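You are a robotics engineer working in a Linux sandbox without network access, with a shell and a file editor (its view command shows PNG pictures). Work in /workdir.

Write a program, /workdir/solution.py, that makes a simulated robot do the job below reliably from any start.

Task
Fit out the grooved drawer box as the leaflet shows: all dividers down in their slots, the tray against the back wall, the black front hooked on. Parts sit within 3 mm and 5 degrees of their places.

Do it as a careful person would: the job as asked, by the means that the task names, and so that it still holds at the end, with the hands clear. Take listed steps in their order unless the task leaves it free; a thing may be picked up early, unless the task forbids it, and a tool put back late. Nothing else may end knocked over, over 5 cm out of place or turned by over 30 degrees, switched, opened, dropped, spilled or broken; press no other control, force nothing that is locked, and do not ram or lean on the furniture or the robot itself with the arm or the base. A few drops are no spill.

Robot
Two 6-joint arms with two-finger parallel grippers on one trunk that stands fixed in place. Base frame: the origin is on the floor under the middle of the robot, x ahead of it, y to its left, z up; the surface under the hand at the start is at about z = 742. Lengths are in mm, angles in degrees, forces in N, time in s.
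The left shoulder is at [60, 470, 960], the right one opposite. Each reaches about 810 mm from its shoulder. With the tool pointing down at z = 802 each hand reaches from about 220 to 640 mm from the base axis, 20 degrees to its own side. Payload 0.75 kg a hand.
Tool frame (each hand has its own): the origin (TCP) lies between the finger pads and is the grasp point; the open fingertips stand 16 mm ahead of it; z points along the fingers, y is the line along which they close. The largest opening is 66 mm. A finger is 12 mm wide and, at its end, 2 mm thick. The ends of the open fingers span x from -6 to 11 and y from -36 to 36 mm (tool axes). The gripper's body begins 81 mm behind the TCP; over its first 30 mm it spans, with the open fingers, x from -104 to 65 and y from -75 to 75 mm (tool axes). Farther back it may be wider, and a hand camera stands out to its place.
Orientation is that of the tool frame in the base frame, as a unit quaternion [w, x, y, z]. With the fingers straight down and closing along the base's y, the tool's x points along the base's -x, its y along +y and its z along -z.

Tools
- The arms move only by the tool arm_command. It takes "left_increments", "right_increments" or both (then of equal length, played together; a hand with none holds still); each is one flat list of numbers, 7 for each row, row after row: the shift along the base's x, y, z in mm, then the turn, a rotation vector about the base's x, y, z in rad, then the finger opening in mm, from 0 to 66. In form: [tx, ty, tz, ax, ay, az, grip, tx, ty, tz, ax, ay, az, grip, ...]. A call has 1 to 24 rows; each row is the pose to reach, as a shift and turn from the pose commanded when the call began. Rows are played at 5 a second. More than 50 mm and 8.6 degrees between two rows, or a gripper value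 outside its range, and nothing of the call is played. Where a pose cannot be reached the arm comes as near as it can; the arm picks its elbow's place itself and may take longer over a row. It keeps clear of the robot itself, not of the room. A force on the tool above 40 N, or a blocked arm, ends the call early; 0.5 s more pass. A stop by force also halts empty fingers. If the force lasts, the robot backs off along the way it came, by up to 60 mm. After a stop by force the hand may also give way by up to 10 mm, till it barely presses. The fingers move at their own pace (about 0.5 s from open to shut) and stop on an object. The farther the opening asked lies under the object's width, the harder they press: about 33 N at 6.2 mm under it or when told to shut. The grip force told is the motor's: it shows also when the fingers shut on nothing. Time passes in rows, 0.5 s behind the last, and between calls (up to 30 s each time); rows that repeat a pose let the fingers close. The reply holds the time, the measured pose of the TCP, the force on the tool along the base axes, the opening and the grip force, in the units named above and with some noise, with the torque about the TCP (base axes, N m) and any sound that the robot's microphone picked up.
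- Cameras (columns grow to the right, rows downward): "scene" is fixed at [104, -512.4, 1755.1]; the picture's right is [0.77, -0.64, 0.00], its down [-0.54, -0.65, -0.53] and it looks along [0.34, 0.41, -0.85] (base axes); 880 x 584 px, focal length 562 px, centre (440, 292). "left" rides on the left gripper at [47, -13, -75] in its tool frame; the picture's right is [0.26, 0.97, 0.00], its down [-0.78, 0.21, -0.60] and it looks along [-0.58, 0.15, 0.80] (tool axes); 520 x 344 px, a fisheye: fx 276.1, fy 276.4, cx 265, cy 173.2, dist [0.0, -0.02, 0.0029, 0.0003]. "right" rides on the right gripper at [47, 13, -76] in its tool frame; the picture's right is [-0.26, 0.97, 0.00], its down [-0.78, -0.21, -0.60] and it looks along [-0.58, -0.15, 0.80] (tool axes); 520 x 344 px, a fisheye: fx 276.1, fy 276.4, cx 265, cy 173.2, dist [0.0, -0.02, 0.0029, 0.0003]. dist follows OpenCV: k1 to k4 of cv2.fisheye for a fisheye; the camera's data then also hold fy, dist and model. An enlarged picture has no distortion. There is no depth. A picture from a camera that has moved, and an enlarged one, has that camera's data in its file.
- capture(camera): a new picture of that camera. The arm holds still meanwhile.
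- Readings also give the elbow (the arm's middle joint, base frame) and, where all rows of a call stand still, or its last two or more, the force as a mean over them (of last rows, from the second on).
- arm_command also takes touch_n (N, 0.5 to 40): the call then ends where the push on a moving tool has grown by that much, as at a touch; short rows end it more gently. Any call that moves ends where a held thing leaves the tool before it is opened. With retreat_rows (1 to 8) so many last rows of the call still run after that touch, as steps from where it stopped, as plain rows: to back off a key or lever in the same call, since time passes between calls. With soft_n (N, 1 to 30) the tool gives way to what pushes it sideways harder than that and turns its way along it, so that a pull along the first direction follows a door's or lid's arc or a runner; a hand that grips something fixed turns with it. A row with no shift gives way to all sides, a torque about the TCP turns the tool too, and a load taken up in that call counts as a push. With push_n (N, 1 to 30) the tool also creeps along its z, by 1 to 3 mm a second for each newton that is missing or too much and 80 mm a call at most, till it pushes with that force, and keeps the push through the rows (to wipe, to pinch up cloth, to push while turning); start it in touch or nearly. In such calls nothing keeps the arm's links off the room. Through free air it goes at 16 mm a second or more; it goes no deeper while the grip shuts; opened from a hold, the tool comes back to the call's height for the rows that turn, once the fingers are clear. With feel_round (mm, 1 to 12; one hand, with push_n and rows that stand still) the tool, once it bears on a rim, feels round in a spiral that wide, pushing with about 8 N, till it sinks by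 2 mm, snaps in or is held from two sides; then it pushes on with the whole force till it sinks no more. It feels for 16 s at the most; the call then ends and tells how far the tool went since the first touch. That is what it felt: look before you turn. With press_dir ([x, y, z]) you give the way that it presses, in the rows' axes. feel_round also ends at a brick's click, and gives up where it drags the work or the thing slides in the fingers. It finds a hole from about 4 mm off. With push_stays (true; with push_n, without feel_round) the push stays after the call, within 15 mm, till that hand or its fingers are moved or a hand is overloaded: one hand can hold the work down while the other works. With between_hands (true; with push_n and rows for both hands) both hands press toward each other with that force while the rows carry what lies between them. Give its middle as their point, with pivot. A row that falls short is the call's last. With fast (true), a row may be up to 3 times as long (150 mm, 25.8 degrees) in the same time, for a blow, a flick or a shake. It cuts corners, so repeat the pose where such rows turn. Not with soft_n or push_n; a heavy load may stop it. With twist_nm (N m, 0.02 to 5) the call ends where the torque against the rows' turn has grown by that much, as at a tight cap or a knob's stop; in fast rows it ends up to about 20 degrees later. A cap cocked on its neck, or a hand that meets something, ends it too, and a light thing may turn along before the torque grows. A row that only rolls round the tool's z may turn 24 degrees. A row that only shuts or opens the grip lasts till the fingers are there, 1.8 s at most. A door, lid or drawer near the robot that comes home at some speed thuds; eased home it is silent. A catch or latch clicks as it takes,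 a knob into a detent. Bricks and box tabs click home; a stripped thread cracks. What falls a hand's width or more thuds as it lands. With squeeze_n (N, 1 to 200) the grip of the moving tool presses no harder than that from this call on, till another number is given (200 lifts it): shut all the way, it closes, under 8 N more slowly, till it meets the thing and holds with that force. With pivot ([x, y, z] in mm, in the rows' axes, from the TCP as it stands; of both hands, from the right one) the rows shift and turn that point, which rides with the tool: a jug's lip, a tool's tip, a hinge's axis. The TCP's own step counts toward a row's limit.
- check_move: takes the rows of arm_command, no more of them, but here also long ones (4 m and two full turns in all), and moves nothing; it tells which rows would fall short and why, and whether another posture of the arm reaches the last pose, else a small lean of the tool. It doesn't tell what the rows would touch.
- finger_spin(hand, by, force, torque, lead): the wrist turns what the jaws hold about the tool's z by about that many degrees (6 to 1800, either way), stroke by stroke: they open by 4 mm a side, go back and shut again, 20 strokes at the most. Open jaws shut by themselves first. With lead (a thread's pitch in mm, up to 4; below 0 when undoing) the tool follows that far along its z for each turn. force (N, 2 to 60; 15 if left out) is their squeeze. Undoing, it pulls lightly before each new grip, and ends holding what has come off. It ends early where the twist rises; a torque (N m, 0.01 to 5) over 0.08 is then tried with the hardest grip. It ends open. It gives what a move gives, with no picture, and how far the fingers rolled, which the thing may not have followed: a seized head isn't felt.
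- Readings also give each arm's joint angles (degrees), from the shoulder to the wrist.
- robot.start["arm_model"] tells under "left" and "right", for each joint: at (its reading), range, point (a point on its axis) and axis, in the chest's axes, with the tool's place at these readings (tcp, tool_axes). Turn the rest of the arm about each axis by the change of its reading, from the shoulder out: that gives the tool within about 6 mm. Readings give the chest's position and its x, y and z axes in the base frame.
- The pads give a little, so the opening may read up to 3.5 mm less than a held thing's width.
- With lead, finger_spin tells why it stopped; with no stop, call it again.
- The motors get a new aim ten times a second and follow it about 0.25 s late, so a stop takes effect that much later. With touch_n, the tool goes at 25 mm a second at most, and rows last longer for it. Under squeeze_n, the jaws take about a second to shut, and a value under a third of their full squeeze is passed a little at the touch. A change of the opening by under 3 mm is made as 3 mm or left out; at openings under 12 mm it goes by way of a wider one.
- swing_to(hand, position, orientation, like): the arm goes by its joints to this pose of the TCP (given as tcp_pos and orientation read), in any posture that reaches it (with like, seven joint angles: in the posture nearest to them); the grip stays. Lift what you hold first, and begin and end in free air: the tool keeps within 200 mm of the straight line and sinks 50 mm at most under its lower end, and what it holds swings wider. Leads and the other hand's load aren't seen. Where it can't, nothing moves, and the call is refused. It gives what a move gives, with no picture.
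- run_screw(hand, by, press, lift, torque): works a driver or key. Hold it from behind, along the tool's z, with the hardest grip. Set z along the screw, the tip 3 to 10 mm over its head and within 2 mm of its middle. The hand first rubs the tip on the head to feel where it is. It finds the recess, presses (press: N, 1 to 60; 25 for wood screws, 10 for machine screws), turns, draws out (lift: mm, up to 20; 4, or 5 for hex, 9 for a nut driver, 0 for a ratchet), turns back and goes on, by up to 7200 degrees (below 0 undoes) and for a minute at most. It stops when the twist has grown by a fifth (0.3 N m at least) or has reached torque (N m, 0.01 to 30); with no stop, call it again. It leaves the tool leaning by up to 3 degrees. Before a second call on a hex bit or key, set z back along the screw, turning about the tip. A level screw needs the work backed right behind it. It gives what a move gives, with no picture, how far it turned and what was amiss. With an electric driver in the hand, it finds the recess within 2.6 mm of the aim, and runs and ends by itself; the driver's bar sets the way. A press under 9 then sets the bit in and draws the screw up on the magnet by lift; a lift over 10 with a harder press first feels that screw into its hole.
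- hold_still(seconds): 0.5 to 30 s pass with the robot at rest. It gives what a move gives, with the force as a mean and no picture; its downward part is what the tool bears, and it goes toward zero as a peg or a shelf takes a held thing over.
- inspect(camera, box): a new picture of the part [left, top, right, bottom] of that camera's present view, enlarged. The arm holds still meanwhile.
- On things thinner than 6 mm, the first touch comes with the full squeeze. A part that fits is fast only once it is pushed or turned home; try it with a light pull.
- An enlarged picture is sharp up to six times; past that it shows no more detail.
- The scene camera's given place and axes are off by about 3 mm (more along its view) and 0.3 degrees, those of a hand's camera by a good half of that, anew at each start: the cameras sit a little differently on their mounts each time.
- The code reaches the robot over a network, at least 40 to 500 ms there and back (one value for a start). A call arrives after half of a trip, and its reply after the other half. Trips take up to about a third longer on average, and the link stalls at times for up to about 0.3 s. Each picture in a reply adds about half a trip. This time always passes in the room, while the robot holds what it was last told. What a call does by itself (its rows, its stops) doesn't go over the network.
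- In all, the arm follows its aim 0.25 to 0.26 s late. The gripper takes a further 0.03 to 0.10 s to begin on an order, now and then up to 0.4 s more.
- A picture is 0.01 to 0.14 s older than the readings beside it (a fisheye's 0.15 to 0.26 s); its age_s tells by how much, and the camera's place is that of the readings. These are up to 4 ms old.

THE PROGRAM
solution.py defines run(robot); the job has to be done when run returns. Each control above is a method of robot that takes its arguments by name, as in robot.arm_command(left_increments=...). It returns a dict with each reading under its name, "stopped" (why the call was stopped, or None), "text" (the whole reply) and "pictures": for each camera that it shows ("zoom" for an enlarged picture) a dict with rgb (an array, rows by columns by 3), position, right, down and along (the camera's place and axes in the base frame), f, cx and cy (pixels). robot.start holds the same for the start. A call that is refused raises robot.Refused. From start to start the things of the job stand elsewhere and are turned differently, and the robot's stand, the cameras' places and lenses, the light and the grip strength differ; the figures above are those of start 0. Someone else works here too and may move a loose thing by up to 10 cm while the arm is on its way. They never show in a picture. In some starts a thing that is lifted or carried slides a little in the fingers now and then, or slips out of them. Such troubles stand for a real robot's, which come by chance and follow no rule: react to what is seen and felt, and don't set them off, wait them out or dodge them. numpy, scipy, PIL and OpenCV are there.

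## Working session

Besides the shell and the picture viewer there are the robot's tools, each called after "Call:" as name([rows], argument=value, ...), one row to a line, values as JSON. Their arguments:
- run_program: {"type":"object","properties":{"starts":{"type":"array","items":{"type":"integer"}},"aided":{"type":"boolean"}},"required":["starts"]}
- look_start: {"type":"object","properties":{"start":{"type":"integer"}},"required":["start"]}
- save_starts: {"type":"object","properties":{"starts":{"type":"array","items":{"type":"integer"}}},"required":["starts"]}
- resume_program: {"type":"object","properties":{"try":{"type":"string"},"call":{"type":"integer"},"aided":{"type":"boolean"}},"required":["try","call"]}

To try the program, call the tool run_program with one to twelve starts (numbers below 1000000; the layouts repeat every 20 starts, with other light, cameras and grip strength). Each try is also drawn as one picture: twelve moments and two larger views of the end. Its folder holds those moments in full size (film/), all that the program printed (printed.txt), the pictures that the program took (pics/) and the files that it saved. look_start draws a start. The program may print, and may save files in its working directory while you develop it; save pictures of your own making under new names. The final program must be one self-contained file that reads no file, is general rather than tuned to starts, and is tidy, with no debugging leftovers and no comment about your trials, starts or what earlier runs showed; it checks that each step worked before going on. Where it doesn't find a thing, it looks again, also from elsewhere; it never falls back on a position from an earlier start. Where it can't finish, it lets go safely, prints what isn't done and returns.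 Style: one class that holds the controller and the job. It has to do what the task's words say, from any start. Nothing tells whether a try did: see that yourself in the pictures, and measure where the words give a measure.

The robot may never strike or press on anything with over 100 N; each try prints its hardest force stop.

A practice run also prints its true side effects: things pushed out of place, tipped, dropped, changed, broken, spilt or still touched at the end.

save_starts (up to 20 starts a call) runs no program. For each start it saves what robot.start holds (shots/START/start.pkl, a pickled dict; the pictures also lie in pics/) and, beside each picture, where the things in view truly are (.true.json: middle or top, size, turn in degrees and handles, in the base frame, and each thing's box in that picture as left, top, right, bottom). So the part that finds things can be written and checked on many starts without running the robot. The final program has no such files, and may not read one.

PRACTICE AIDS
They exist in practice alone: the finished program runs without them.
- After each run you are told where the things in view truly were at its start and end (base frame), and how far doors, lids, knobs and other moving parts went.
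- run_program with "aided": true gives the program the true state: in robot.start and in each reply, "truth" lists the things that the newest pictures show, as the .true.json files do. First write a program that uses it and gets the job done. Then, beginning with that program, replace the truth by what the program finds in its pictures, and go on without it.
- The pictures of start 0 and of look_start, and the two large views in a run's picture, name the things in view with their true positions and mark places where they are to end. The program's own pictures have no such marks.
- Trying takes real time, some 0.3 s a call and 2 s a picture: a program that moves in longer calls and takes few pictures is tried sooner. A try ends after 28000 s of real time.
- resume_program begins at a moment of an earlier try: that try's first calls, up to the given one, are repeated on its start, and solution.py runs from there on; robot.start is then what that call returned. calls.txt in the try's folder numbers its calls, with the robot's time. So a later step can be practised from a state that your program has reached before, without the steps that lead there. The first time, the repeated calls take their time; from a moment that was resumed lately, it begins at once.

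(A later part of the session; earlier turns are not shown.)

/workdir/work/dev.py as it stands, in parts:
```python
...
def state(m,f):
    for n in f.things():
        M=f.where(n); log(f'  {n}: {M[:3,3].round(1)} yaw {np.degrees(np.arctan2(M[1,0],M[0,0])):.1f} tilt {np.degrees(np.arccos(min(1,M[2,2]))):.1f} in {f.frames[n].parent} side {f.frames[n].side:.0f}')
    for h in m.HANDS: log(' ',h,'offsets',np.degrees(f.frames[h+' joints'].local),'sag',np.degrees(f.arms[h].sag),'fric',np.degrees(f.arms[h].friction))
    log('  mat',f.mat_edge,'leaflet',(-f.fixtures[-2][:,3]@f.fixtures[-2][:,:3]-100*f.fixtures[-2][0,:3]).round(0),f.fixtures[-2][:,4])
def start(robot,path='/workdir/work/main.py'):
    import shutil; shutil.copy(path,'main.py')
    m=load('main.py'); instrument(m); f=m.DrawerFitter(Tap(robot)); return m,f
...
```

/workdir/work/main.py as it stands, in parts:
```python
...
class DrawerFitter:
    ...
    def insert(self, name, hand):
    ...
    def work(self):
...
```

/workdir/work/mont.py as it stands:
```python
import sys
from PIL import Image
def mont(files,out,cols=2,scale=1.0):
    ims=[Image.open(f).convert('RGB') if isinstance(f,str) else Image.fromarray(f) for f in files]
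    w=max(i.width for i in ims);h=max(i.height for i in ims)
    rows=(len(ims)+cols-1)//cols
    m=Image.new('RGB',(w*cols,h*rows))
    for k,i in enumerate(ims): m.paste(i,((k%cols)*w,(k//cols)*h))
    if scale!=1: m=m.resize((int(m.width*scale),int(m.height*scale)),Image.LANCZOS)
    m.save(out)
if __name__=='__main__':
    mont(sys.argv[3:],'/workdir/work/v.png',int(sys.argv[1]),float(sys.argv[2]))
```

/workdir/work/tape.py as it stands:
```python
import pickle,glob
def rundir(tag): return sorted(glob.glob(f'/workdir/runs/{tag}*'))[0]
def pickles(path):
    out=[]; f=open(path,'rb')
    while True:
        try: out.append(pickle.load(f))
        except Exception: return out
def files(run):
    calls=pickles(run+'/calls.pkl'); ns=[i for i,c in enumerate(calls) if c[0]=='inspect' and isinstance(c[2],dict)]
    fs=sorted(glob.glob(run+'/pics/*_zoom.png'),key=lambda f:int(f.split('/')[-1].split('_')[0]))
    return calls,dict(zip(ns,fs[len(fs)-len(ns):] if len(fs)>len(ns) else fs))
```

```bash
cd /workdir/work/src; cat 5_motion.py 6_look.py
```

```text
    # ------------------------------------------------------------ moving

    @staticmethod
    def read_tool(reply, hand):
        w, x, y, z = reply[hand + "_orientation"]
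        return pose(Rotation.from_quat([x, y, z, w]).as_matrix(), reply[hand + "_tcp_pos"])

    def note(self, reply):
        """Takes in a reply's readings. The farther a hand went, the less its local error holds."""
        for hand, arm in self.arms.items():
            tool = self.read_tool(reply, hand)
            step = difference(tool, forward(hand, arm.q))
            arm.q, arm.opening = joints(hand, tool), reply[hand + "_opening"]
            keep = np.exp(-0.005 - np.linalg.norm(step[:3]) / 250 - np.linalg.norm(step[3:]) / 0.8)
            frame = self.frames[hand]
            frame.local = between(np.eye(4), frame.local, keep)
            self.transform(hand, keep * np.eye(len(self.cov))[frame.at])
            self.loosen(hand, (1 - keep ** 2) * ARM_SLACK)
        return not reply["stopped"]

    def rest(self, seconds=0.5):
        self.note(self.robot.hold_still(seconds=seconds))

    def anchor(self, hand):
        """After a stop the commanded pose is unknown: sets it anew, where the hand is."""
        arm = self.arms[hand]
        arm.command = forward(hand, arm.q - arm.sag)
        x, y, z, w = Rotation.from_matrix(arm.command[:3, :3]).as_quat().tolist()
        try:
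            arm.adrift = not self.note(self.robot.swing_to(
                hand=hand, position=arm.command[:3, 3].tolist(), orientation=[w, x, y, z]))
        except self.robot.Refused:
            pass

    def play(self, rows):
        """Sends rows of commanded joint angles, equally many for each hand; False if stopped."""
        for first in range(0, len(next(iter(rows.values()))), 24):
            increments = {}
            for hand, path in rows.items():
                arm = self.arms[hand]
                tools = [forward(hand, q) for q in path[first:first + 24]]
                increments[hand + "_increments"] = [
                    float(v) for M in tools for v in (*difference(M, arm.command), arm.grip)]
                arm.command = tools[-1]
            if not self.note(self.robot.arm_command(**increments)):
                for hand in rows:
                    arm = self.arms[hand]
                    arm.command, arm.adrift = forward(hand, arm.q - arm.sag), True
                return False
        return True

    def aim(self, hand, tools):
        """The joint readings at which the tool truly has these poses."""
        base, offsets, slack = (self.frames[hand + part].local for part in (" base", " joints", ""))
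        return joints(hand, inverse(base) @ tools @ inverse(slack)) - offsets

    def follow(self, paths, learn=True):
        """Goes through joint readings, leading each joint by its friction, and then lets up."""
        rows, ways = {}, {}
        for hand, path in paths.items():
            arm = self.arms[hand]
            way, last, rows[hand] = np.zeros(6), arm.q, []
            for q in path:
                moved = np.abs(q - last) > 0.06 * DEG
                way, last = np.where(moved, np.sign(q - last), way), np.where(moved, q, last)
                rows[hand].append(q - arm.sag + way * arm.friction)
            rows[hand] += [rows[hand][-1], rows[hand][-1], path[-1] - arm.sag]
            ways[hand] = way
        if not self.play(rows):
            return False
        for hand, way in ways.items() if learn else ():
            arm = self.arms[hand]
            short = np.clip(paths[hand][-1] - arm.q, -0.6 * DEG, 0.6 * DEG) * np.abs(way)
            arm.friction = np.clip(arm.friction + 0.2 * short * way, 0.1 * FRICTION, 2.2 * FRICTION)
            arm.sag = np.clip(arm.sag - 0.2 * short, SAG - 2 * FRICTION, SAG + 2 * FRICTION)
        return True

    def glide(self, hand, goal, pace=8.0, learn=True):
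        """Moves the tool straight to a pose, by so many mm a row."""
        start = self.where(hand)
        way = difference(goal, start)
        count = int(max(np.linalg.norm(way[:3]), 200 * np.linalg.norm(way[3:])) / pace) + 1
        tools = np.array([between(start, goal, k / count) for k in range(1, count + 1)])
        return self.follow({hand: self.aim(hand, tools)}, learn)

    def settle(self, hand, goal, tolerance, points=FINGERTIP[None, :3, 3], tries=5):
        """Corrects in free air until points of the tool are that near their places, sideways."""
        for _ in range(tries):
            miss = np.abs(carry(self.where(hand), points) - carry(goal, points))
            if np.hypot(miss[:, 0], miss[:, 1]).max() < tolerance and miss[:, 2].max() < 2 * tolerance:
                return True
            self.glide(hand, goal)
        return False

    def jaws(self, hand, opening):
        arm = self.arms[hand]
        if abs(arm.grip - opening) >= 3:
            arm.grip = float(opening)
            self.play({hand: [joints(hand, arm.command)] * 3})
        return arm.opening

    def route(self, hand, goal):
        """The joint path to a pose that is short and keeps clear, and its least gap on the way."""
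        start, solid, routes = self.where(hand), self.obstacles(hand), []
        for lift, reach in [(0, 600), *product((40, 80, 130, 200), (590, 520, 440))]:
            stops = [start, raised(hand, start, lift, reach), raised(hand, goal, lift, reach), goal]
            stops = self.aim(hand, np.array(stops))
            path = [stops[0]]
            for a, b in zip(stops, stops[1:]):
                count = int(np.abs((b - a) * [18, 18, 12, 9, 9, 9]).sum() * 0.9) + 1
                path += [a + (b - a) * k / count for k in range(1, count + 1)]
            tools = np.array([self.frames[hand + " base"].local
                              @ forward(hand, q + self.frames[hand + " joints"].local) for q in path])
            gaps = self.clearance(hand, tools, solid)
            ends = np.minimum(*(np.linalg.norm(tools[:, :3, 3] - end[:3, 3], axis=1) * 0.5 + edge
                                for end, edge in ((start, gaps[0]), (goal, gaps[-1]))))
            lack = np.maximum(np.minimum(ends, 35) - gaps, 0).max()
            routes.append((len(path) + 3 * lack, lack, path[1:]))
            if lack == 0 and not lift:
                break
        return min(routes, key=lambda option: option[0])[1:]

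    def travel(self, hand, goal):
        """Takes the hand through free air to a pose; an empty other hand makes way."""
        for _ in range(3):
            if self.arms[hand].adrift:
                self.anchor(hand)
            lack, path = self.route(hand, goal)
            other = other_hand(hand)
            if lack > 10 and self.arms[other].grip > 0 and self.in_the_way(hand, path):
                self.follow({other: self.route(other, self.parking(other))[1]}, learn=False)
                lack, path = self.route(hand, goal)
            if self.follow({hand: path}, learn=False):
                if np.abs(self.arms[hand].q - path[-1]).max() < 4 * DEG:
                    return True
                self.arms[hand].adrift = True
        return False

    def in_the_way(self, hand, path):
        tools = np.array([forward(hand, q) for q in path])
        return self.clearance(hand, tools, self.arm_solids(other_hand(hand))).min() < 50

    def parking(self, hand):
        """A pose off the table in which the arm hides the least from the scene camera."""
        out = np.sign(SHOULDER[hand][1])
        table = np.array(list(product(range(300, 701, 50), range(-600, 601, 60), [780.0])))
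        options = []
        for waist, lean in product((-75, -45, 25, 55, 85), (-25, 10)):
            tool = forward(hand, np.array([out * waist, lean, 100 - lean, 0, 80, 0]) * DEG)
            tool = shift(z=1020 - tool[2, 3]) @ tool
            shade = hidden(self.where("scene")[:3, 3], table, self.arm_solids(hand, tool, 15)).sum()
            options.append((shade + (8 if waist < 0 else 0) + abs(waist - 40) / 30, tool))
        return min(options, key=lambda option: option[0])[1]

    def park(self, hand):
        self.travel(hand, self.parking(hand))

    # ------------------------------------------------------------ looking

    def photograph(self, camera, points):
        """An enlarged view of these points, or None where the camera does not face them."""
        lens = self.lenses[camera]
        M, J = self.locate(camera)
        size = np.array(lens["rgb"].shape[1::-1])
        u = lens_pixels(lens, carry(inverse(M), points))
        margin = 5 + 2 * lens["f"] * np.sqrt(np.trace(J[3:] @ self.cov @ J[3:].T) / 3)
        middle, half = (u.max(0) + u.min(0)) / 2, np.maximum(np.ptp(u, axis=0) / 2 + margin, size / 12)
        low, high = np.clip(middle - half, 0, size), np.clip(middle + half, 0, size)
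        if (high - low).min() < 25:
            return None
        hand = camera.split()[0]
        picture = self.robot.inspect(camera=hand, box=[int(v) for v in (*low, *high)])["pictures"]["zoom"]
        return make_view(camera, picture, M)

    def screens(self, camera, without=()):
        """The blocks that may hide something from a camera."""
        return np.concatenate([self.solids(self.things(without), 0.3)] + [
            self.arm_solids(hand, grow=4, lens=not camera.startswith(hand)) for hand in HANDS])

    def shown(self, view, points):
        """Which of a grid of points the view shows, free of the arms and of known things."""
        coarse = points[::3, ::3].reshape(-1, 3)
        free = (in_picture(view, pixels(view, coarse), 2)
                & in_frame(self.lenses[view.camera], carry(inverse(view.pose), coarse)))
        screens = self.screens(view.camera, view.sought)
        screens[:, :, 4] += 4
        for part in np.array_split(np.nonzero(free)[0], 8):
            free[part] = ~hidden(view.pose[:3, 3], coarse[part], screens)
        free = free.reshape(points[::3, ::3].shape[:2]).repeat(3, 0).repeat(3, 1)
        return free[:points.shape[0], :points.shape[1]]

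    def visible(self, camera, eye, name, moved=np.eye(4), screens=None):
        """The edge samples of a thing that a camera at this pose would see, were it so moved."""
        members = self.members(name)
        edges = np.concatenate([carry_edges(self.where(part), self.frames[part].shape.edges)
                                for part in members])
        edges = edges[in_frame(self.lenses[camera], carry(inverse(eye) @ moved, edges[:, :3]))]
        unmoved = carry(inverse(moved), eye[None, :3, 3])[0]
        edges = edges[~hidden(unmoved, edges[:, :3], self.solids(members, -0.15))]
        screens = self.screens(camera, members) if screens is None else screens
        edges = edges[~hidden(eye[:3, 3], carry(moved, edges[:, :3]), screens)]
        across = 0.4 * edge_slopes(unmoved, edges, 0)[:, :3]
        behind = edges[:, :3] + 9 * unit(edges[:, :3] - unmoved)
        crease = np.logical_and(*(hidden(unmoved, behind + side * across, self.solids(members))
                                  for side in (1, -1)))
        edges[crease, 6] *= 0.4
        return edges

    def relation(self, view, name):
        """A thing's pose, and the twist about it that each unknown gives it against the camera."""
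        (view.pose, K), (M, J) = self.locate(view.camera), self.locate(name)
        return M, adjoint(shift(*-M[:3, 3])) @ (J - K)

    def match(self, view, name, doubt=np.zeros((6, 6))):
        """Where the view shows a thing, allowing for some more doubt; None if too little shows."""
        M, G = self.relation(view, name)
        A = adjoint(pose(M[:3, :3], (0, 0, 0)))
        prior = G @ self.cov @ G.T + A @ self.about_grip(name, doubt) @ A.T
        about, twist = M[:3, 3], np.zeros(6)
        for stage in "rough", "fine":
            moved = motion(twist, about)
            edges = self.visible(view.camera, view.pose, name, moved)
            edges = edges[in_picture(view, pixels(view, carry(moved, edges[:, :3])), 3)]
            if len(edges) < 10:
                return None
            if stage == "rough":
                twist = rough_fit(view, edges, about, prior, self.rng)
        return fine_fit(view, edges, about, prior, twist)

    def accept(self, view, name, found):
        M, G = self.relation(view, name)
        seen = inverse(view.pose) @ motion(found.twist, M[:3, 3]) @ M
        for _ in range(3):
            link = self.cov @ G.T
            self.correct(link @ np.linalg.solve(G @ link, difference(view.pose @ seen, M)))
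            M, G = self.relation(view, name)
        link = self.cov @ G.T
        self.cov -= link @ np.linalg.solve(np.eye(6) + found.information @ G @ link,
                                           found.information) @ link.T
        self.cov = (self.cov + self.cov.T) / 2

    def weigh_side(self, view, name):
        """Gathers evidence on which way round a nearly symmetric thing stands."""
        M, frame = self.relation(view, name)[0], self.frames[name]
        for sign, moved in (1, np.eye(4)), (-1, M @ HALF_TURN @ inverse(M)):
            edges = carry_edges(moved, self.visible(view.camera, view.pose, name, moved))
            edges = edges[in_picture(view, pixels(view, edges[:, :3]), 3)]
            if len(edges):
                frame.side += sign * (edge_offsets(view, edges, 1.2)[1] - 0.4).sum()
        if frame.side < 0:
            self.turn_round(name)

    def fit(self, view, name):
        """Takes in what a view shows of a thing; gives the fit's score, or None if it is hidden."""
        found = self.match(view, name)
        if found is None:
            return None
        parent = self.frames[name].parent
        if found.score < SURE_FIT and (parent is None or parent in HANDS):
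            doubt = SLID if parent else MOVED
            other = self.match(view, name, doubt)
            if other and other.score > max(found.score + 0.1, POOR_FIT):
                self.loosen(name, doubt)
                found = other
        if found.score > POOR_FIT:
            self.accept(view, name, found)
        return found.score

    def look(self, cameras, names):
        """Looks at things with these cameras; gives each thing's best score, None where unseen."""
        points = np.concatenate([carry(self.where(part), corners(self.frames[part].shape.solids))
                                 for name in names for part in self.members(name)])
        views = [self.photograph(camera, points) for camera in cameras]
        self.rest()
        scores = dict.fromkeys(names)
        for view, name in product(filter(None, views), names):
            score = self.fit(view, name)
            if score is not None:
                scores[name] = max(score, scores[name] or 0)
                if score > POOR_FIT and self.is_doubtful(name):
                    self.weigh_side(view, name)
        return scores

    def is_doubtful(self, name):
        frame = self.frames[name]
        return frame.shape.sided and frame.side < 25 and not self.holds_parts(name)

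    def holds_parts(self, name):
        return any(frame.parent == name for frame in self.frames.values())

    def outlooks(self, hand, target, distances=(330, 420)):
        """Tool poses, within reach and clear of everything, from which the camera faces a point."""
        mount = inverse(self.frames[hand + " camera"].local)
        tools = np.array([
            shift(*target) @ turn(2, around * DEG) @ turn(1, (180 - lean) * DEG) @ shift(z=-distance)
            @ turn(2, roll * DEG) @ turn(0, -14 * DEG) @ mount
            for around, lean, distance, roll in product(
                range(0, 360, 30), (12, 26, 38, 50), distances, range(0, 360, 60))])
        q = joints(hand, tools)
        near = np.linalg.norm(wrist_of(tools) - SHOULDER[hand], axis=1) < 585
        tools = tools[near & (q > LOWEST + 0.1).all(1) & (q < HIGHEST - 0.1).all(1)]
        tools = tools[self.rng.permutation(len(tools))[:150]]
        return tools[self.clearance(hand, tools, self.obstacles(hand), 66) > 50] if len(tools) else tools

    def watch(self, hand, name, host=None, elsewhere=False):
        """Moves an empty hand to where its camera, with the scene's, tells a thing's pose best."""
        self.jaws(hand, 66)
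        camera, M, form = hand + " camera", self.where(name), self.frames[name].shape
        ends = carry(M, np.array([[-form.length / 2, 0, 0], [form.length / 2, 0, 0]])) - M[:3, 3]
        lever = np.concatenate([adjoint(shift(*-end))[:3] for end in ends])
        loose = np.linalg.inv(spread(3, 3, 3, 2, 2, 2))
        mount, scene = self.frames[camera].local, self.where("scene")
        others = {thing: np.concatenate([self.solids(self.things(self.members(thing)), 0.3),
                                         self.arm_solids(other_hand(hand), grow=8)])
                  for thing in (name, host) if thing}

        def information(source, eye, tool):
            own = self.arm_solids(hand, tool, 8, lens=source == "scene")
            total = np.zeros((6, 6))
            for thing, screens in others.items():
                edges = self.visible(source, eye, thing, screens=np.concatenate([screens, own]))
                slopes = edge_slopes(eye[:3, 3], edges, M[:3, 3])
                total += np.linalg.inv((slopes.T * edges[:, 6] * 4) @ slopes + 0.1 * loose)
            return np.linalg.inv(total)

        here, best = self.where(hand), (np.inf, None)
        tools = list(self.outlooks(hand, M[:3, 3])[:60])
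        if not elsewhere and self.clearance(hand, here[None], self.obstacles(hand))[0] > 35:
            tools.append(here)
        for tool in tools:
            known = loose + information(camera, tool @ mount, tool) + 0.4 * information("scene", scene, tool)
            away = np.abs(joints(hand, tool) - joints(hand, here)).max()
            if not elsewhere or away > 0.4:
                cost = np.log(np.trace(lever @ np.linalg.solve(known, lever.T))) + 0.1 * away + 0.2 * (away > 0)
                best = min(best, (cost, tool), key=lambda option: option[0])
        if best[1] is not None and best[1] is not here:
            self.travel(hand, best[1])

    def enter(self, name, M):
        """Puts a standing thing, with the parts that it holds, at a pose."""
        self.add(name, None, M, STANDING, {"box": BOX, "tray": TRAY, **HOLDERS}[name])
        for part, plan in PARTS.items():
            if plan.holder == name and part not in self.frames:
                self.add(part, name, plan.stored, PLAY, plan.shape)

    def spot(self, camera, name, middle, half):
        """Searches a stretch of the table for a standing thing with one camera."""
        low, high = np.subtract(middle, half), np.add(middle, half)
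        area = np.array(list(product(*zip(low, high), [TABLE + 30])))
        view = self.photograph(camera, area)
        if view is None:
            return False
        known = name in self.frames
        before = self.where(name) if known else shift(z=-1000)
        self.enter(name, before)
        view.sought = [part for part in self.things() if name in (part, self.frames[part].parent)]
        points, rgb = plan_view(view, TABLE, low - 100, high + 100, 6.0)
        free = self.shown(view, points)
        if free.sum() > 300:
            view.table = np.median(tones(rgb)[free], 0)
            pieces = [(self.frames[part].shape, inverse(before) @ self.where(part))
                      for part in self.members(name)]
            base = MAT if name == "box" else TABLE
            for score, M in sightings(view, pieces, base, low, high, self.shown)[:2]:
                if score > 0.8 and self.confirm(camera, name, M):
                    return True
        self.enter(name, before)
        return False

    def confirm(self, camera, name, M):
        """Takes a close look at a sighting, either way round, and keeps it if it fits well."""
        self.enter(name, M)
        view = self.photograph(camera, np.concatenate([
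            carry(self.where(part), corners(self.frames[part].shape.solids)) for part in self.members(name)]))
        found = view and self.match(view, name)
        if name in HOLDERS and view:
            self.enter(name, M @ HALF_TURN)
            other = self.match(view, name)
            if other and (not found or other.score > found.score):
                found = other
            else:
                self.enter(name, M)
        if not found or found.score < POOR_FIT + 0.05 or found.count < 25:
            return False
        self.accept(view, name, found)
        if self.is_doubtful(name):
            self.weigh_side(view, name)
        return True

    def find(self, name, middle=(500, 0), half=(240, 680)):
        """Searches with the scene camera and then, stretch by stretch, with the hands' cameras."""
        if self.spot("scene", name, middle, half):
            return
        strips = np.linspace(-1, 1, 1 + 2 * int(half[1] / 200)) * max(half[1] - 180, 0) + middle[1]
        for attempt, y in product(range(2), sorted(strips, key=lambda y: -abs(y))):
            hand = "left" if y > 0 else "right"
            hand = other_hand(hand) if self.held(hand) else hand
            self.jaws(hand, 66)
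            target = np.array([middle[0], y, TABLE])
            tools = self.outlooks(hand, target, (480, 560))
            if len(tools):
                steep = (tools @ self.frames[hand + " camera"].local)[:, 2, 3]
                self.travel(hand, tools[np.argmax(steep + attempt * self.rng.normal(0, 100, len(tools)))])
                if self.spot(hand + " camera", name, target[:2], (half[0], 200)):
                    return
        raise RuntimeError(f"the {name} was not found")

    def find_limits(self):
        """Finds the near edge of the mat and the foot of the leaflet: the box stays between them."""
        x, y = self.where("box")[:2, 3]
        low, high = (220, y - 450), (900, y + 450)
        view = self.photograph("scene", np.array(list(product(*zip(low, high), [TABLE]))))
        view.sought = []
        points, rgb = plan_view(view, TABLE, low, high, 4.0)
        free, tone = self.shown(view, points), tones(rgb)
        light, red, yellow = np.moveaxis(tone - np.median(tone[free & (points[..., 0] < 650)], 0), -1, 0)
        mat = largest(free & (red < -0.21) & (yellow - red > 0.03) & (light < 0))
        self.mat_edge = np.percentile(points[mat][:, 0], 1) if mat.sum() > 60 else x
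        self.mat_edge = min(self.mat_edge, x - 90)
        paper = points[largest(free & (light > 0.15) & (red < -0.08) & (yellow < -0.11)
                               & (points[..., 0] > x + 100))]
        foot = shift(carry(self.where("box"), corners(BOX.solids))[:, 0].max() + 30, y, TABLE)
        width = -300, 300
        if len(paper) > 300:
            lines = []
            for yaw in np.arange(-20, 21) * DEG:
                local = carry(turn(2, -yaw), paper)
                first = np.percentile(local[:, 0], 0.3)
                lines.append((local[local[:, 0] < first + 10, 1], turn(2, yaw) @ shift(first - 3, 0, TABLE)))
            along, foot = max(lines, key=lambda line: len(line[0]))
            width = min(along.min(), along.max() - 430), max(along.max(), along.min() + 430)
        self.fixtures = np.concatenate([self.fixtures, blocks(
            cuboids([[0, 200, *width, 0, 130], [45, 200, *width, 130, 270]]), foot)])
```

```bash
cd /workdir/work/src; cat 7a_plan.py 7b_job.py 8_end.py; cat ../t3.py
```

```text
    # ------------------------------------------------------------ planning

    def options(self, name, hand):
        """The grips, with their costs, that serve both where a part stands and in its seat.

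        A grip is the tool's pose in the frame of the part, which may first be turned round.
        """
        form = PARTS[name].shape
        hold = form.holds
        tools, spot, lean = grips(hold.spots, hold.side, form.height - hold.depth, range(-50, 51, 10))
        room = gap(carry(seat_in_box(name) @ tools, hand_points(hold.thickness + LET_GO)),
                   fitted_before(name)).min(1)
        cost = (spot / hold.easy) ** 2 + (lean / (30 * DEG)) ** 2 + crowding(room)
        around = np.concatenate([self.fixtures, self.solids(self.things([name]))])
        found = []
        for turned in [False] if form.sided else [False, True]:
            at = self.where(name) @ turn(2, np.pi * turned) @ tools
            total = cost + np.maximum(workable(hand, at), workable(hand, shift(z=50) @ at))
            for k in np.nonzero(np.isfinite(total))[0]:
                room = gap(carry(at[k], hand_points(hold.thickness + STRADDLE)), around).min()
                found.append(Record(cost=total[k] + crowding(room), grip=tools[k], turned=turned, hand=hand))
        return [option for option in found if np.isfinite(option.cost)]

    def seat_costs(self, name, boxes):
        """For each pose of the box, the least cost of fitting a part, and the better hand."""
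        costs = np.full((2, len(boxes)), np.inf)
        for k, hand in enumerate(HANDS):
            options = self.options(name, hand)
            if options:
                wrists = wrist_of(seat_in_box(name) @ np.array([option.grip for option in options]))
                level = np.float32(carry(boxes, wrists) - SHOULDER[hand])
                rise = level[..., 2] + PARTS[name].shape.entry + 15
                reach = np.hypot(np.hypot(level[..., 0], level[..., 1]), np.maximum(rise, -level[..., 2]))
                costs[k] = (stretch_cost(reach + 4) + [option.cost for option in options]).min(1)
        return costs.min(0), HANDS[costs.min(1).argmin()]

    def choose(self, name):
        """The best hand and grip for a part, with the box where it is; None if there is none."""
        seat = self.where("box") @ seat_in_box(name)
        around = np.concatenate([self.fixtures, self.solids(self.things([name, "box", *self.done]))])
        options = self.options(name, "left") + self.options(name, "right")
        for option in options:
            hand, at = option.hand, seat @ option.grip
            above = shift(z=PARTS[name].shape.entry + 15) @ at
            start = self.where(name) @ turn(2, np.pi * option.turned) @ option.grip
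            option.cost += (max(workable(hand, at), workable(hand, above))
                            + 0.1 * (joints(hand, at) - joints(hand, start))[5] ** 2
                            + crowding(gap(carry(at, hand_points(40)), around).min() - 6))
        best = min(options, key=lambda option: option.cost, default=None)
        return best if best and np.isfinite(best.cost) else None

    def floor_room(self, boxes, outline):
        """For each pose of the box, the gap from an outline on it to what else is on the table."""
        taken = np.ones((800, 500), np.uint8)
        origin = np.array([0, -800])
        for block in np.concatenate([self.fixtures[1:], self.solids(self.things(["box", *self.done]))]):
            points = (corners([np.c_[-block[:, 4], block[:, 4]]]) - block[:, 3]) @ block[:, :3]
            cv2.fillConvexPoly(taken, cv2.convexHull(np.int32(np.rint((points[:, :2] - origin) / 2))), 0)
        distance = 2 * (cv2.distanceTransform(taken, cv2.DIST_L2, 5)
                        - cv2.distanceTransform(1 - taken, cv2.DIST_L2, 5))
        room = []
        for some in np.array_split(boxes, 20):
            cells = np.clip(np.rint((carry(some, outline)[..., :2] - origin) / 2), 0, (499, 799)).astype(int)
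            room.append(distance[cells[..., 1], cells[..., 0]].min(1))
        return np.concatenate(room)

    def box_route(self, names):
        """Poses along which to slide the box for the coming parts; none if it stands well."""
        size = 25, 33, 72
        cells = np.indices(size).reshape(3, -1).T
        start = np.ravel_multi_index((12, 16, 0), size)
        M = self.where("box")
        boxes = turn(2, np.arctan2(M[1, 0], M[0, 0]) + cells[:, 2] * 5 * DEG)
        boxes[:, :3, 3] = np.c_[M[:2, 3] + (cells[:, :2] - (12, 16)) * 12.0, np.full(len(cells), MAT)]
        room = self.floor_room(boxes, ring((-172, 172), (-122, 122)))
        room = np.minimum(room, boxes[:, 0, 3] - self.mat_edge - 20)
        free = room >= min(4, room[start])
        toll = 1 + (np.maximum(22 - room, 0) / 8) ** 2
        ways = []
        for step in list(product((-1, 0, 1), repeat=3))[14:]:
            to = np.ravel_multi_index((cells + step).T, size, mode=("clip", "clip", "wrap"))
            at = np.nonzero(free & free[to])[0]
            ways.append((0.05 * np.linalg.norm(step) * (toll[at] + toll[to[at]]) / 2, at, to[at]))
        weight, at, to = map(np.concatenate, zip(*ways))
        graph = coo_matrix((weight, (at, to)), shape=(len(cells),) * 2)
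        effort, previous = dijkstra(graph, directed=False, indices=start, return_predecessors=True)
        ends = np.nonzero(np.isfinite(effort) & (cells[:, 2] % 2 == 0) & (cells[:, :2].sum(1) % 2 == 0))[0]
        total = effort[ends] + WORTH_A_MOVE * (ends != start) + 0.2 * toll[ends]
        weight, first = 1.0, None
        for name in names:
            cost, hand = self.seat_costs(name, boxes[ends])
            if name == "front":
                cost += crowding(self.floor_room(boxes[ends], ring((-215, -172), (-135, 135))) / 2)
            weight = 0.1 if first not in (None, hand) else weight
            total += weight * np.minimum(cost, 7) if first else cost
            first, weight = first or hand, min(weight, 0.6)
        if not np.isfinite(total.min()):
            raise RuntimeError(f"the box has no place where the {names[0]} can be put in")
        path = [ends[total.argmin()]]
        while path[-1] != start:
            path.append(previous[path[-1]])
        path = boxes[path[::-1]]
        smooth = [between(b, between(a, c, 0.5), 0.5) for a, b, c in zip(path, path[1:], path[2:])]
        return [path[0], *smooth, path[-1]] if len(path) > 1 else []

    def wall_grips(self, hand, path):
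        """Pinches on the box's walls, with how many poses of a path each can follow and its cost."""
        tools, lean = [], []
        for quarter in range(4):
            spots, side = (range(-135, 136, 45), -116) if quarter % 2 == 0 else (range(-80, 81, 40), -166)
            some = grips(spots, side, 65, (-40, -20, 0, 20, 40))
            tools.extend(turn(2, quarter * np.pi / 2) @ some[0])
            lean.extend(some[2])
        points = hand_points(12 + STRADDLE)
        inside = self.solids(["box", *self.done])
        around = np.concatenate([self.fixtures, self.solids(self.things(["box", *self.done]))])
        found = []
        for tool, angle in zip(tools, lean):
            along = np.array(path) @ tool
            cost = workable(hand, along)
            cost[1:][np.abs(np.diff(joints(hand, along)[:, 5])) > 1] = np.inf
            if (np.isfinite(cost[1] + workable(hand, shift(z=35) @ along[0]))
                    and gap(carry(along[0], points), inside).min() > 5):
                cost[gap(carry(along, points), around).min(1) < 10] = np.inf
                count = np.argmin(np.r_[np.isfinite(cost), False])
                if count > 1:
                    found.append(Record(grip=tool, count=count, hand=hand,
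                                        cost=0.5 * cost[:count].max() + (angle / (35 * DEG)) ** 2))
        return found

    def drag_grips(self, path):
        """The pinches, one for each hand if that can be, that take the box farthest along a path."""
        left, right = ([] if self.held(hand) else self.wall_grips(hand, path) for hand in HANDS)
        pairs = []
        for a, b in product(left, right):
            apart = np.linalg.norm((a.grip - b.grip)[:2, 3])
            if apart > 150:
                count = min(a.count, b.count)
                pairs.append((a.cost + b.cost + 250 / apart + 2 * (count < len(path)) - 0.5 * count, count, a, b))
        for _, count, a, b in sorted(pairs, key=lambda pair: pair[0])[:200]:
            if all(self.clearance("left", (M @ a.grip)[None], self.arm_solids("right", M @ b.grip))[0] > 35
                   for M in (path[0], path[count // 2], path[count - 1])):
                return count, [a, b]
        if not left + right:
            raise RuntimeError("no hand can take hold of the box")
        best = min(left + right, key=lambda one: one.cost - 0.5 * min(one.count, 6))
        return min(best.count, 6), [best]

    # ------------------------------------------------------------ the job

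    def look_before_taking(self, hand, names, goal):
        """Brings the open hand over its goal and checks with its own camera what stands there."""
        self.jaws(hand, 66)
        self.travel(hand, raised(hand, goal, 95, 594))
        return self.look(["scene", hand + " camera"], names)

    def take(self, hand, goal, thickness, depth):
        """Lowers the fingers astride a wall and shuts them; tells whether they hold it."""
        self.jaws(hand, thickness + STRADDLE)
        above = shift(z=depth + 12) @ goal
        self.glide(hand, above, 15)
        self.settle(hand, above, 2.0)
        self.glide(hand, goal, 6, learn=False)
        if abs(difference(self.where(hand), goal)[2]) < 6:
            self.settle(hand, goal, 1.2, tries=2)
        if abs(difference(self.where(hand), goal)[2]) < 4 and -3.5 < self.jaws(hand, 0) - thickness < 3:
            return True
        self.withdraw(hand, thickness + STRADDLE)
        return False

    def withdraw(self, hand, opening, rise=45):
        self.jaws(hand, opening)
        self.glide(hand, shift(z=rise) @ self.where(hand), 10, learn=False)

    def drag(self, path):
        """Slides the box along as much of a path as one hold on its walls allows."""
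        count, pinches = self.drag_grips(path)
        holding = []
        for pinch in pinches:
            self.look_before_taking(pinch.hand, ["box"], self.where("box") @ pinch.grip)
        if np.abs(difference(self.where("box"), path[0])[:2]).max() > 12:
            return
        for pinch in pinches:
            if self.take(pinch.hand, self.where("box") @ pinch.grip, 12, 20):
                holding.append(pinch.hand)
        if len(holding) == len(pinches):
            grip = {hand: inverse(path[0]) @ self.where(hand) for hand in holding}
            poses = np.array([between(a, b, share) for a, b in zip(path, path[1:count]) for share in (0.5, 1)])
            self.follow({hand: self.aim(hand, shift(z=-1) @ poses @ grip[hand]) for hand in holding}, learn=False)
            M = between(*[self.where(hand) @ inverse(grip[hand]) for hand in (holding[0], holding[-1])], 0.5)
            self.add("box", None, shift(*M[:2, 3], MAT) @ turn(2, np.arctan2(M[1, 0], M[0, 0])), STANDING)
        for hand in holding:
            self.jaws(hand, 12 + STRADDLE)
        for hand in holding:
            self.withdraw(hand, 12 + STRADDLE, 60)
        self.jaws(pinches[0].hand, 66)
        self.look(["scene", pinches[0].hand + " camera"], ["box"])

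    def shift_box(self, name):
        """Slides the box till this part, and the next ones if possible, can be put in."""
        coming = list(PARTS)[list(PARTS).index(name):]
        for _ in range(6):
            path = self.box_route(coming)
            if not path:
                return
            self.drag(path)

    def pick(self, name):
        """Takes a part and lifts it clear; gives the hand, or None if that failed."""
        option = self.choose(name)
        if option is None:
            return None
        hand, form = option.hand, PARTS[name].shape
        if option.turned:
            self.turn_round(name)
        before = self.where(name)
        holder = self.frames[name].parent
        self.look_before_taking(hand, [holder, name] if holder else [name], before @ option.grip)
        change = difference(self.where(name), before)
        if np.linalg.norm(change[:3]) > 20 or np.linalg.norm(change[3:]) > 0.15:
            return None
        if not self.take(hand, self.where(name) @ option.grip, form.holds.thickness, form.holds.depth):
            return None
        seen = inverse(self.where(name)) @ self.where(hand)
        grip = option.grip.copy()
        grip[[0, 2], 3] = seen[[0, 2], 3]
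        self.add(name, hand, inverse(grip), np.zeros((6, 6)))
        self.loosen(name, GRIPPED)
        self.glide(hand, shift(z=60) @ self.where(hand), 8, learn=False)
        return hand

    def ends(self, name):
        """How far the two lower ends of a part are from their seats: along, across and above."""
        plan = PARTS[name]
        ends = np.array([[-plan.shape.length / 2, 0, 0], [plan.shape.length / 2, 0, 0]])
        return carry(inverse(self.where(plan.host) @ plan.seat) @ self.where(name), ends) - ends

    def observe(self, name, hand):
        """Looks at a part and at what it goes into, after either may have shifted."""
        host = PARTS[name].host
        self.loosen(name, SLIDING)
        self.loosen("box", NUDGED)
        if host != "box":
            self.loosen(host, NUDGED)
        self.look([other_hand(hand) + " camera", "scene"], list(dict.fromkeys(["box", host, name])))
        return self.ends(name)

    def insert(self, name, hand):
        plan = PARTS[name]
        form = plan.shape
        frame = self.frames[name]

        def tool(height, aside=0.0):
            return self.where(plan.host) @ plan.seat @ shift(0, aside, height) @ inverse(frame.local)

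        def line_up(height, aside, tolerance):
            ends = carry(frame.local, np.array([[-form.length / 2, 0, 0], [form.length / 2, 0, 0]]))
            return self.settle(hand, tool(height, aside), tolerance, ends, 6)

        aside = {"tray": -5.0, "front": 0.0}.get(name, 0.0)
        self.travel(hand, tool(form.entry + 28, -15 if name == "front" else aside))
        self.watch(other_hand(hand), name, plan.host)
        self.observe(name, hand)
        line_up(form.entry + 15, -5 if name == "front" else aside, 2.5)
        self.observe(name, hand)
        for attempt in range(6):
            line_up(form.entry + 5, aside, 0.7)
            off = self.observe(name, hand)
            if np.abs(off[:, :2] - [0, aside]).max() > 1.2 and attempt < 4:
                continue
            self.glide(hand, tool(form.entry - 9, aside), 3, learn=False)
            off = self.observe(name, hand)
            if off[:, 2].max() < form.entry - 4:
                break
            self.glide(hand, shift(z=14) @ self.where(hand), 5, learn=False)
            self.observe(name, hand)
        else:
            return False
        for height in [h for h in (48, 26, 10) if h < form.entry - 15] + [-1.5]:
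            self.glide(hand, tool(height, aside), 5, learn=False)
            off = self.observe(name, hand)
        if name == "tray":
            self.glide(hand, tool(0, 3), 3, learn=False)
            off = self.observe(name, hand)
        self.attach(name, plan.host)
        self.withdraw(hand, form.holds.thickness + LET_GO, 70)
        off = self.observe(name, hand)
        return np.abs(off).max() < 3

    def work(self):
        self.survey()
        for name in PARTS:
            for _ in range(4):
                self.shift_box(name)
                hand = self.pick(name)
                if hand:
                    break
            else:
                raise RuntimeError(f"the {name} could not be picked up")
            if not self.insert(name, hand):
                raise RuntimeError(f"the {name} did not go in")
            self.done.append(name)

    def survey(self):
        for hand in HANDS:
            self.park(hand)
        for name in "box", "divider rack", "front holder", "tray", "small holder":
            self.find(name)
        self.find_limits()


def run(robot):
    DrawerFitter(robot).work()
# offline planning test from the true layouts
import pickle,json,sys,time
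from main import *
np.set_printoptions(precision=2,suppress=True,linewidth=200)
LEAF=dict(enumerate([700,725,780,700,730,697,742,660,722,612,655,652,772,735,648,745,720,652,655,752]))
MATC=dict(enumerate([490,490,540,495,495,440,500,445,500,450,445,445,548,500,440,495,500,445,445,500]))
class R: pass
def setup(s):
    r=R(); r.start=pickle.load(open(f'../shots/{s}/start.pkl','rb')); f=DrawerFitter(r)
    t={}
    for c in ('scene','left','right'):
        for x in json.load(open(f'../shots/{s}/pics/000_{c}.true.json'))['things']:
            if x['centre'] not in [y['centre'] for y in t.get(x['name'],[])]: t.setdefault(x['name'],[]).append(x)
    P=lambda x,z,a=0:shift(*x['centre'][:2],z)@turn(2,(x['yaw']+a)*DEG)
    f.enter('box',P(t['grooved drawer box'][0],742)); f.enter('tray',P(t['top tray'][0],740,90)); f.enter('front holder',P(t['hook-on drawer front'][0],740,-90))
    l=min(t['long divider'],key=lambda x:x['centre'][1]); f.enter('divider rack',P(l,740)@shift(0,105))
    l=max(t['tray divider'],key=lambda x:x['centre'][1]); f.enter('small holder',P(l,740)@shift(0,-22))
    f.mat_edge=MATC[s]-140
    f.fixtures=np.concatenate([f.fixtures,blocks(cuboids([[0,200,-250,250,0,130],[45,200,-250,250,130,270]]),shift(LEAF[s]-3,-50,740))])
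    return f
def show(M): return f'({M[0,3]:.0f},{M[1,3]:.0f},{np.degrees(np.arctan2(M[1,0],M[0,0])):.0f})'
if __name__=='__main__':
  for s in map(int,sys.argv[1:]):
    f=setup(s); out=[show(f.where('box'))]; t0=time.time()
    try:
      for k,name in enumerate(PARTS):
        for i in range(6):
            path=f.box_route(list(PARTS)[k:])
            if not path: break
            n,p=f.drag_grips(path); f.add('box',None,path[n-1],STANDING); out.append(f'>{len(p)}h{show(path[n-1])}r{f.floor_room(np.array(path[:n]*20),ring((-172,172),(-122,122))).min():.0f}')
        o=f.choose(name); tip=(o.grip@FINGERTIP)[:3,3]
        out.append(f'{name[0]}{o.hand[0].upper()}{tip[0]:.0f}/{np.degrees(np.arcsin(o.grip[0,2])):.0f}:{o.cost:.1f}')
        f.add(name,PARTS[name].host,PARTS[name].seat,PLAY); f.done.append(name)
    except RuntimeError as e: out.append(str(e))
    print(s,' '.join(out),f'{time.time()-t0:.0f}s',flush=True)
```

View /workdir/start0/pics/000_scene.png

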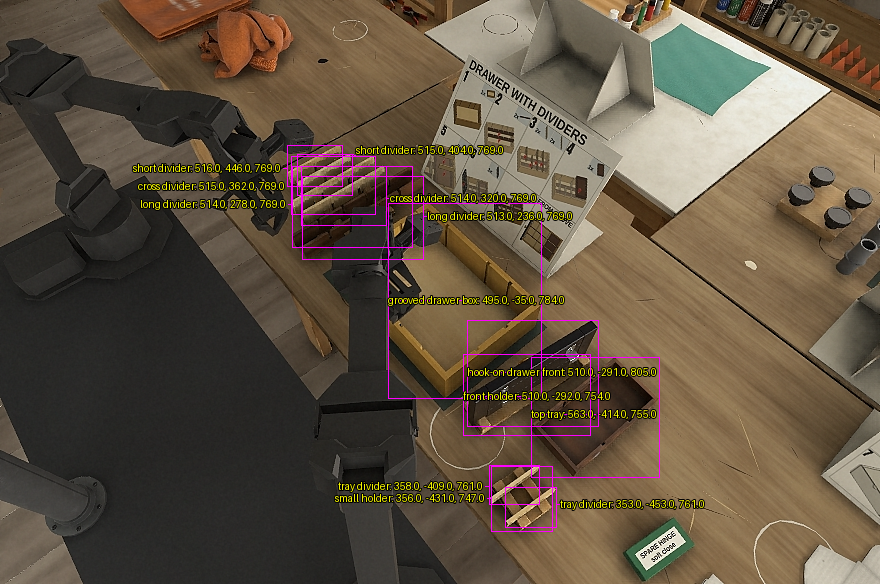

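```bash
cd /workdir; cat > solution.py <<'E'
import sys; sys.path.insert(0,'/workdir/work')
import dev, numpy as np
def run(robot):
    m,f=dev.start(robot)
    try:
        f.work()
    except RuntimeError as e: print('ERR',e)
    finally: dev.state(m,f)
E
cd work; python3 dev.py; python3 t3.py 0 3 5; cat fits.py
```

```text
0 (495,-35,-90) >2h(387,25,-110)r13 lL0/0:0.2 lL-12/10:0.8 cL-56/10:0.6 cL0/10:0.1 sL21/0:0.8 sL-28/0:0.2 >2h(411,-95,0)r20 tR0/-10:0.6 tR-7/20:1.1 tR0/10:0.1 fR0/0:0.1 16s
3 (491,-2,-173) >2h(407,58,-173)r20 lL-12/0:0.3 lL12/-10:0.2 cL0/0:0.1 cL0/0:0.1 sL21/0:0.5 sL-28/20:1.0 >2h(395,-50,167)r20 tR0/0:0.0 tR0/0:0.1 tR0/0:0.1 fR0/30:1.6 15s
5 (437,-45,-177) >2h(377,39,-177)r18 lL-76/-10:1.4 lL12/-10:0.2 cL0/0:0.1 cL0/0:0.1 sL21/0:0.6 sL-28/20:0.8 >2h(365,-69,103)r18 tR0/0:0.1 tR-7/0:0.3 tR0/20:0.8 fR0/0:1.0 17s
"""python3 fits.py RUN n1 n2 ... [-c cols] [-s scale] [-raw]"""
import sys,pickle,glob,numpy as np,cv2
from PIL import Image
from mont import mont
a=sys.argv[1:]; cols=3; sc=1.0; raw='-raw' in a
if raw: a.remove('-raw')
if '-c' in a: i=a.index('-c'); cols=int(a[i+1]); del a[i:i+2]
if '-s' in a: i=a.index('-s'); sc=float(a[i+1]); del a[i:i+2]
run=glob.glob(f'/workdir/runs/{a[0]}*')[0]; recs=[]
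f=open(run+'/fits/all.pkl','rb')
while True:
    try: recs.append(pickle.load(f))
    except EOFError: break
import tape; F=tape.files(run)[1]
ims=[]
for n in map(int,a[1:]):
    im=np.array(Image.open(F[n]).convert('RGB')); im=np.clip((im/255.)**.75*255,0,255).astype(np.uint8)
    im=cv2.resize(im,None,fx=sc,fy=sc,interpolation=cv2.INTER_CUBIC if sc>1 else cv2.INTER_AREA); best={}
    for r in recs:
        if r[0]==n and r[5]>best.get(r[1],[0]*6)[5]: best[r[1]]=r
    for r in ([] if raw else best.values()):
        for p,q,w in zip(*r[2:5]): cv2.line(im,tuple(np.rint(((p+.5)*sc-.5)*16).astype(int)),tuple(np.rint(((q+.5)*sc-.5)*16).astype(int)),(0,255,255) if w>.4 else (255,0,255),1,cv2.LINE_AA,4)
    cv2.putText(im,f'#{n} '+' '.join(f'{k[:5]} {r[5]:.2f}' for k,r in best.items()),(4,14),0,.45,(255,255,255),1); ims.append(im)
mont(ims,'/workdir/work/v.png',min(cols,len(ims)))
```

Call:
run_program(starts=[23,20], aided=true)

```text
start 23: the program ran to its end; ended at 407 s after 211 calls; force stops 0; side effects: none; picture: runs/012_start23/film.png
truly, at the start (base frame, mm): grooved drawer box middle [491.0, -2.0, 784.0], turned -173.0 degrees; long divider middle [493.0, 236.0, 769.0], turned 9.0 degrees; cross divider middle [481.0, 320.0, 769.0], turned 9.0 degrees; short divider middle [468.0, 403.0, 769.0], turned 9.0 degrees; long divider middle [487.0, 278.0, 769.0], turned 9.0 degrees; cross divider middle [474.0, 361.0, 769.0], turned 9.0 degrees; short divider middle [462.0, 444.0, 769.0], turned 9.0 degrees; top tray middle [558.0, -384.0, 755.0], turned -93.0 degrees; tray divider middle [354.0, -406.0, 761.0], turned -6.0 degrees; tray divider middle [349.0, -450.0, 761.0], turned -6.0 degrees; hook-on drawer front middle [457.0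, -274.0, 805.0], turned -90.0 degrees; divider holder middle [477.0, 340.0, 751.0], turned -81.0 degrees; front holder middle [457.0, -275.0, 754.0], turned -90.0 degrees; small holder middle [351.0, -428.0, 747.0], turned -96.0 degrees
truly, at the end (base frame, mm): grooved drawer box middle [410.0, 60.0, 784.0], turned -173.0 degrees; long divider middle [406.0, 96.0, 771.0], turned 7.0 degrees; cross divider middle [315.0, 48.0, 771.0], turned -83.0 degrees; short divider middle [468.0, 403.0, 769.0], turned 9.0 degrees; long divider middle [415.0, 22.0, 771.0], turned 7.0 degrees; cross divider middle [474.0, 361.0, 769.0], turned 9.0 degrees; short divider middle [462.0, 444.0, 769.0], turned 9.0 degrees; top tray middle [558.0, -384.0, 755.0], turned -93.0 degrees; tray divider middle [354.0, -406.0, 761.0], turned -6.0 degrees; tray divider middle [349.0, -450.0, 761.0], turned -6.0 degrees; hook-on drawer front middle [457.0, -274.0, 805.0], turned -90.0 degrees; divider holder middle [477.0, 340.0, 751.0], turned -81.0 degrees; front holder middle [457.0, -275.0, 754.0], turned -90.0 degrees
truly, parts that move: white mailer left inner wall turns from 90 (shut) to 0 (open) degrees: 0 at the start, 0 to 0 on the way, 0 at the end; white mailer left wall top turns from 90 (shut) to 0 (open) degrees: 0 at the start, 0 to 0 on the way, 0 at the end; white mailer left front ear turns from 90 (shut) to 0 (open) degrees: -0 at the start, -0 to -0 on the way, -0 at the end
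ERR the cross divider 1 did not go in

start 20: the program ran to its end; ended at 387 s after 194 calls; force stops 0; side effects: org long2 is still touched; picture: runs/012_start20/film.png
truly, at the start (base frame, mm): grooved drawer box middle [495.0, -35.0, 784.0], turned -90.0 degrees; long divider middle [513.0, 236.0, 769.0], turned -1.0 degrees; cross divider middle [514.0, 320.0, 769.0], turned -1.0 degrees; short divider middle [515.0, 404.0, 769.0], turned -1.0 degrees; long divider middle [514.0, 278.0, 769.0], turned -1.0 degrees; cross divider middle [515.0, 362.0, 769.0], turned -1.0 degrees; short divider middle [516.0, 446.0, 769.0], turned -1.0 degrees; top tray middle [563.0, -414.0, 755.0], turned -92.0 degrees; tray divider middle [358.0, -409.0, 761.0], turned -7.0 degrees; tray divider middle [353.0, -453.0, 761.0], turned -7.0 degrees; hook-on drawer front middle [510.0, -291.0, 805.0], turned -98.0 degrees; divider holder middle [515.0, 341.0, 751.0], turned -91.0 degrees; front holder middle [510.0, -292.0, 754.0], turned -98.0 degrees
truly, at the end (base frame, mm): grooved drawer box middle [403.0, 34.0, 784.0], turned -100.0 degrees; long divider middle [366.0, 42.0, 771.0], turned -100.0 degrees; cross divider middle [514.0, 320.0, 769.0], turned -1.0 degrees; short divider middle [515.0, 404.0, 769.0], turned -1.0 degrees; long divider middle [438.0, 27.0, 848.0], turned -100.0 degrees; cross divider middle [515.0, 362.0, 769.0], turned -1.0 degrees; short divider middle [516.0, 446.0, 769.0], turned -1.0 degrees; top tray middle [563.0, -414.0, 755.0], turned -92.0 degrees; tray divider middle [358.0, -409.0, 761.0], turned -7.0 degrees; tray divider middle [353.0, -453.0, 761.0], turned -7.0 degrees; hook-on drawer front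 middle [510.0, -291.0, 805.0], turned -98.0 degrees; front holder middle [510.0, -292.0, 754.0], turned -98.0 degrees; divider holder middle [515.0, 341.0, 751.0], turned -91.0 degrees; drawer leaflet middle [810.0, 73.0, 873.0], turned -88.0 degrees; small holder middle [356.0, -431.0, 747.0], turned -97.0 degrees
truly, parts that move: white mailer left inner wall turns from 90 (shut) to 0 (open) degrees: 0 at the start, 0 to 0 on the way, 0 at the end; white mailer left wall top turns from 90 (shut) to 0 (open) degrees: 0 at the start, 0 to 0 on the way, 0 at the end; white mailer left front ear turns from 90 (shut) to 0 (open) degrees: -0 at the start, -0 to -0 on the way, -0 at the end
ERR the long divider 2 did not go in
```

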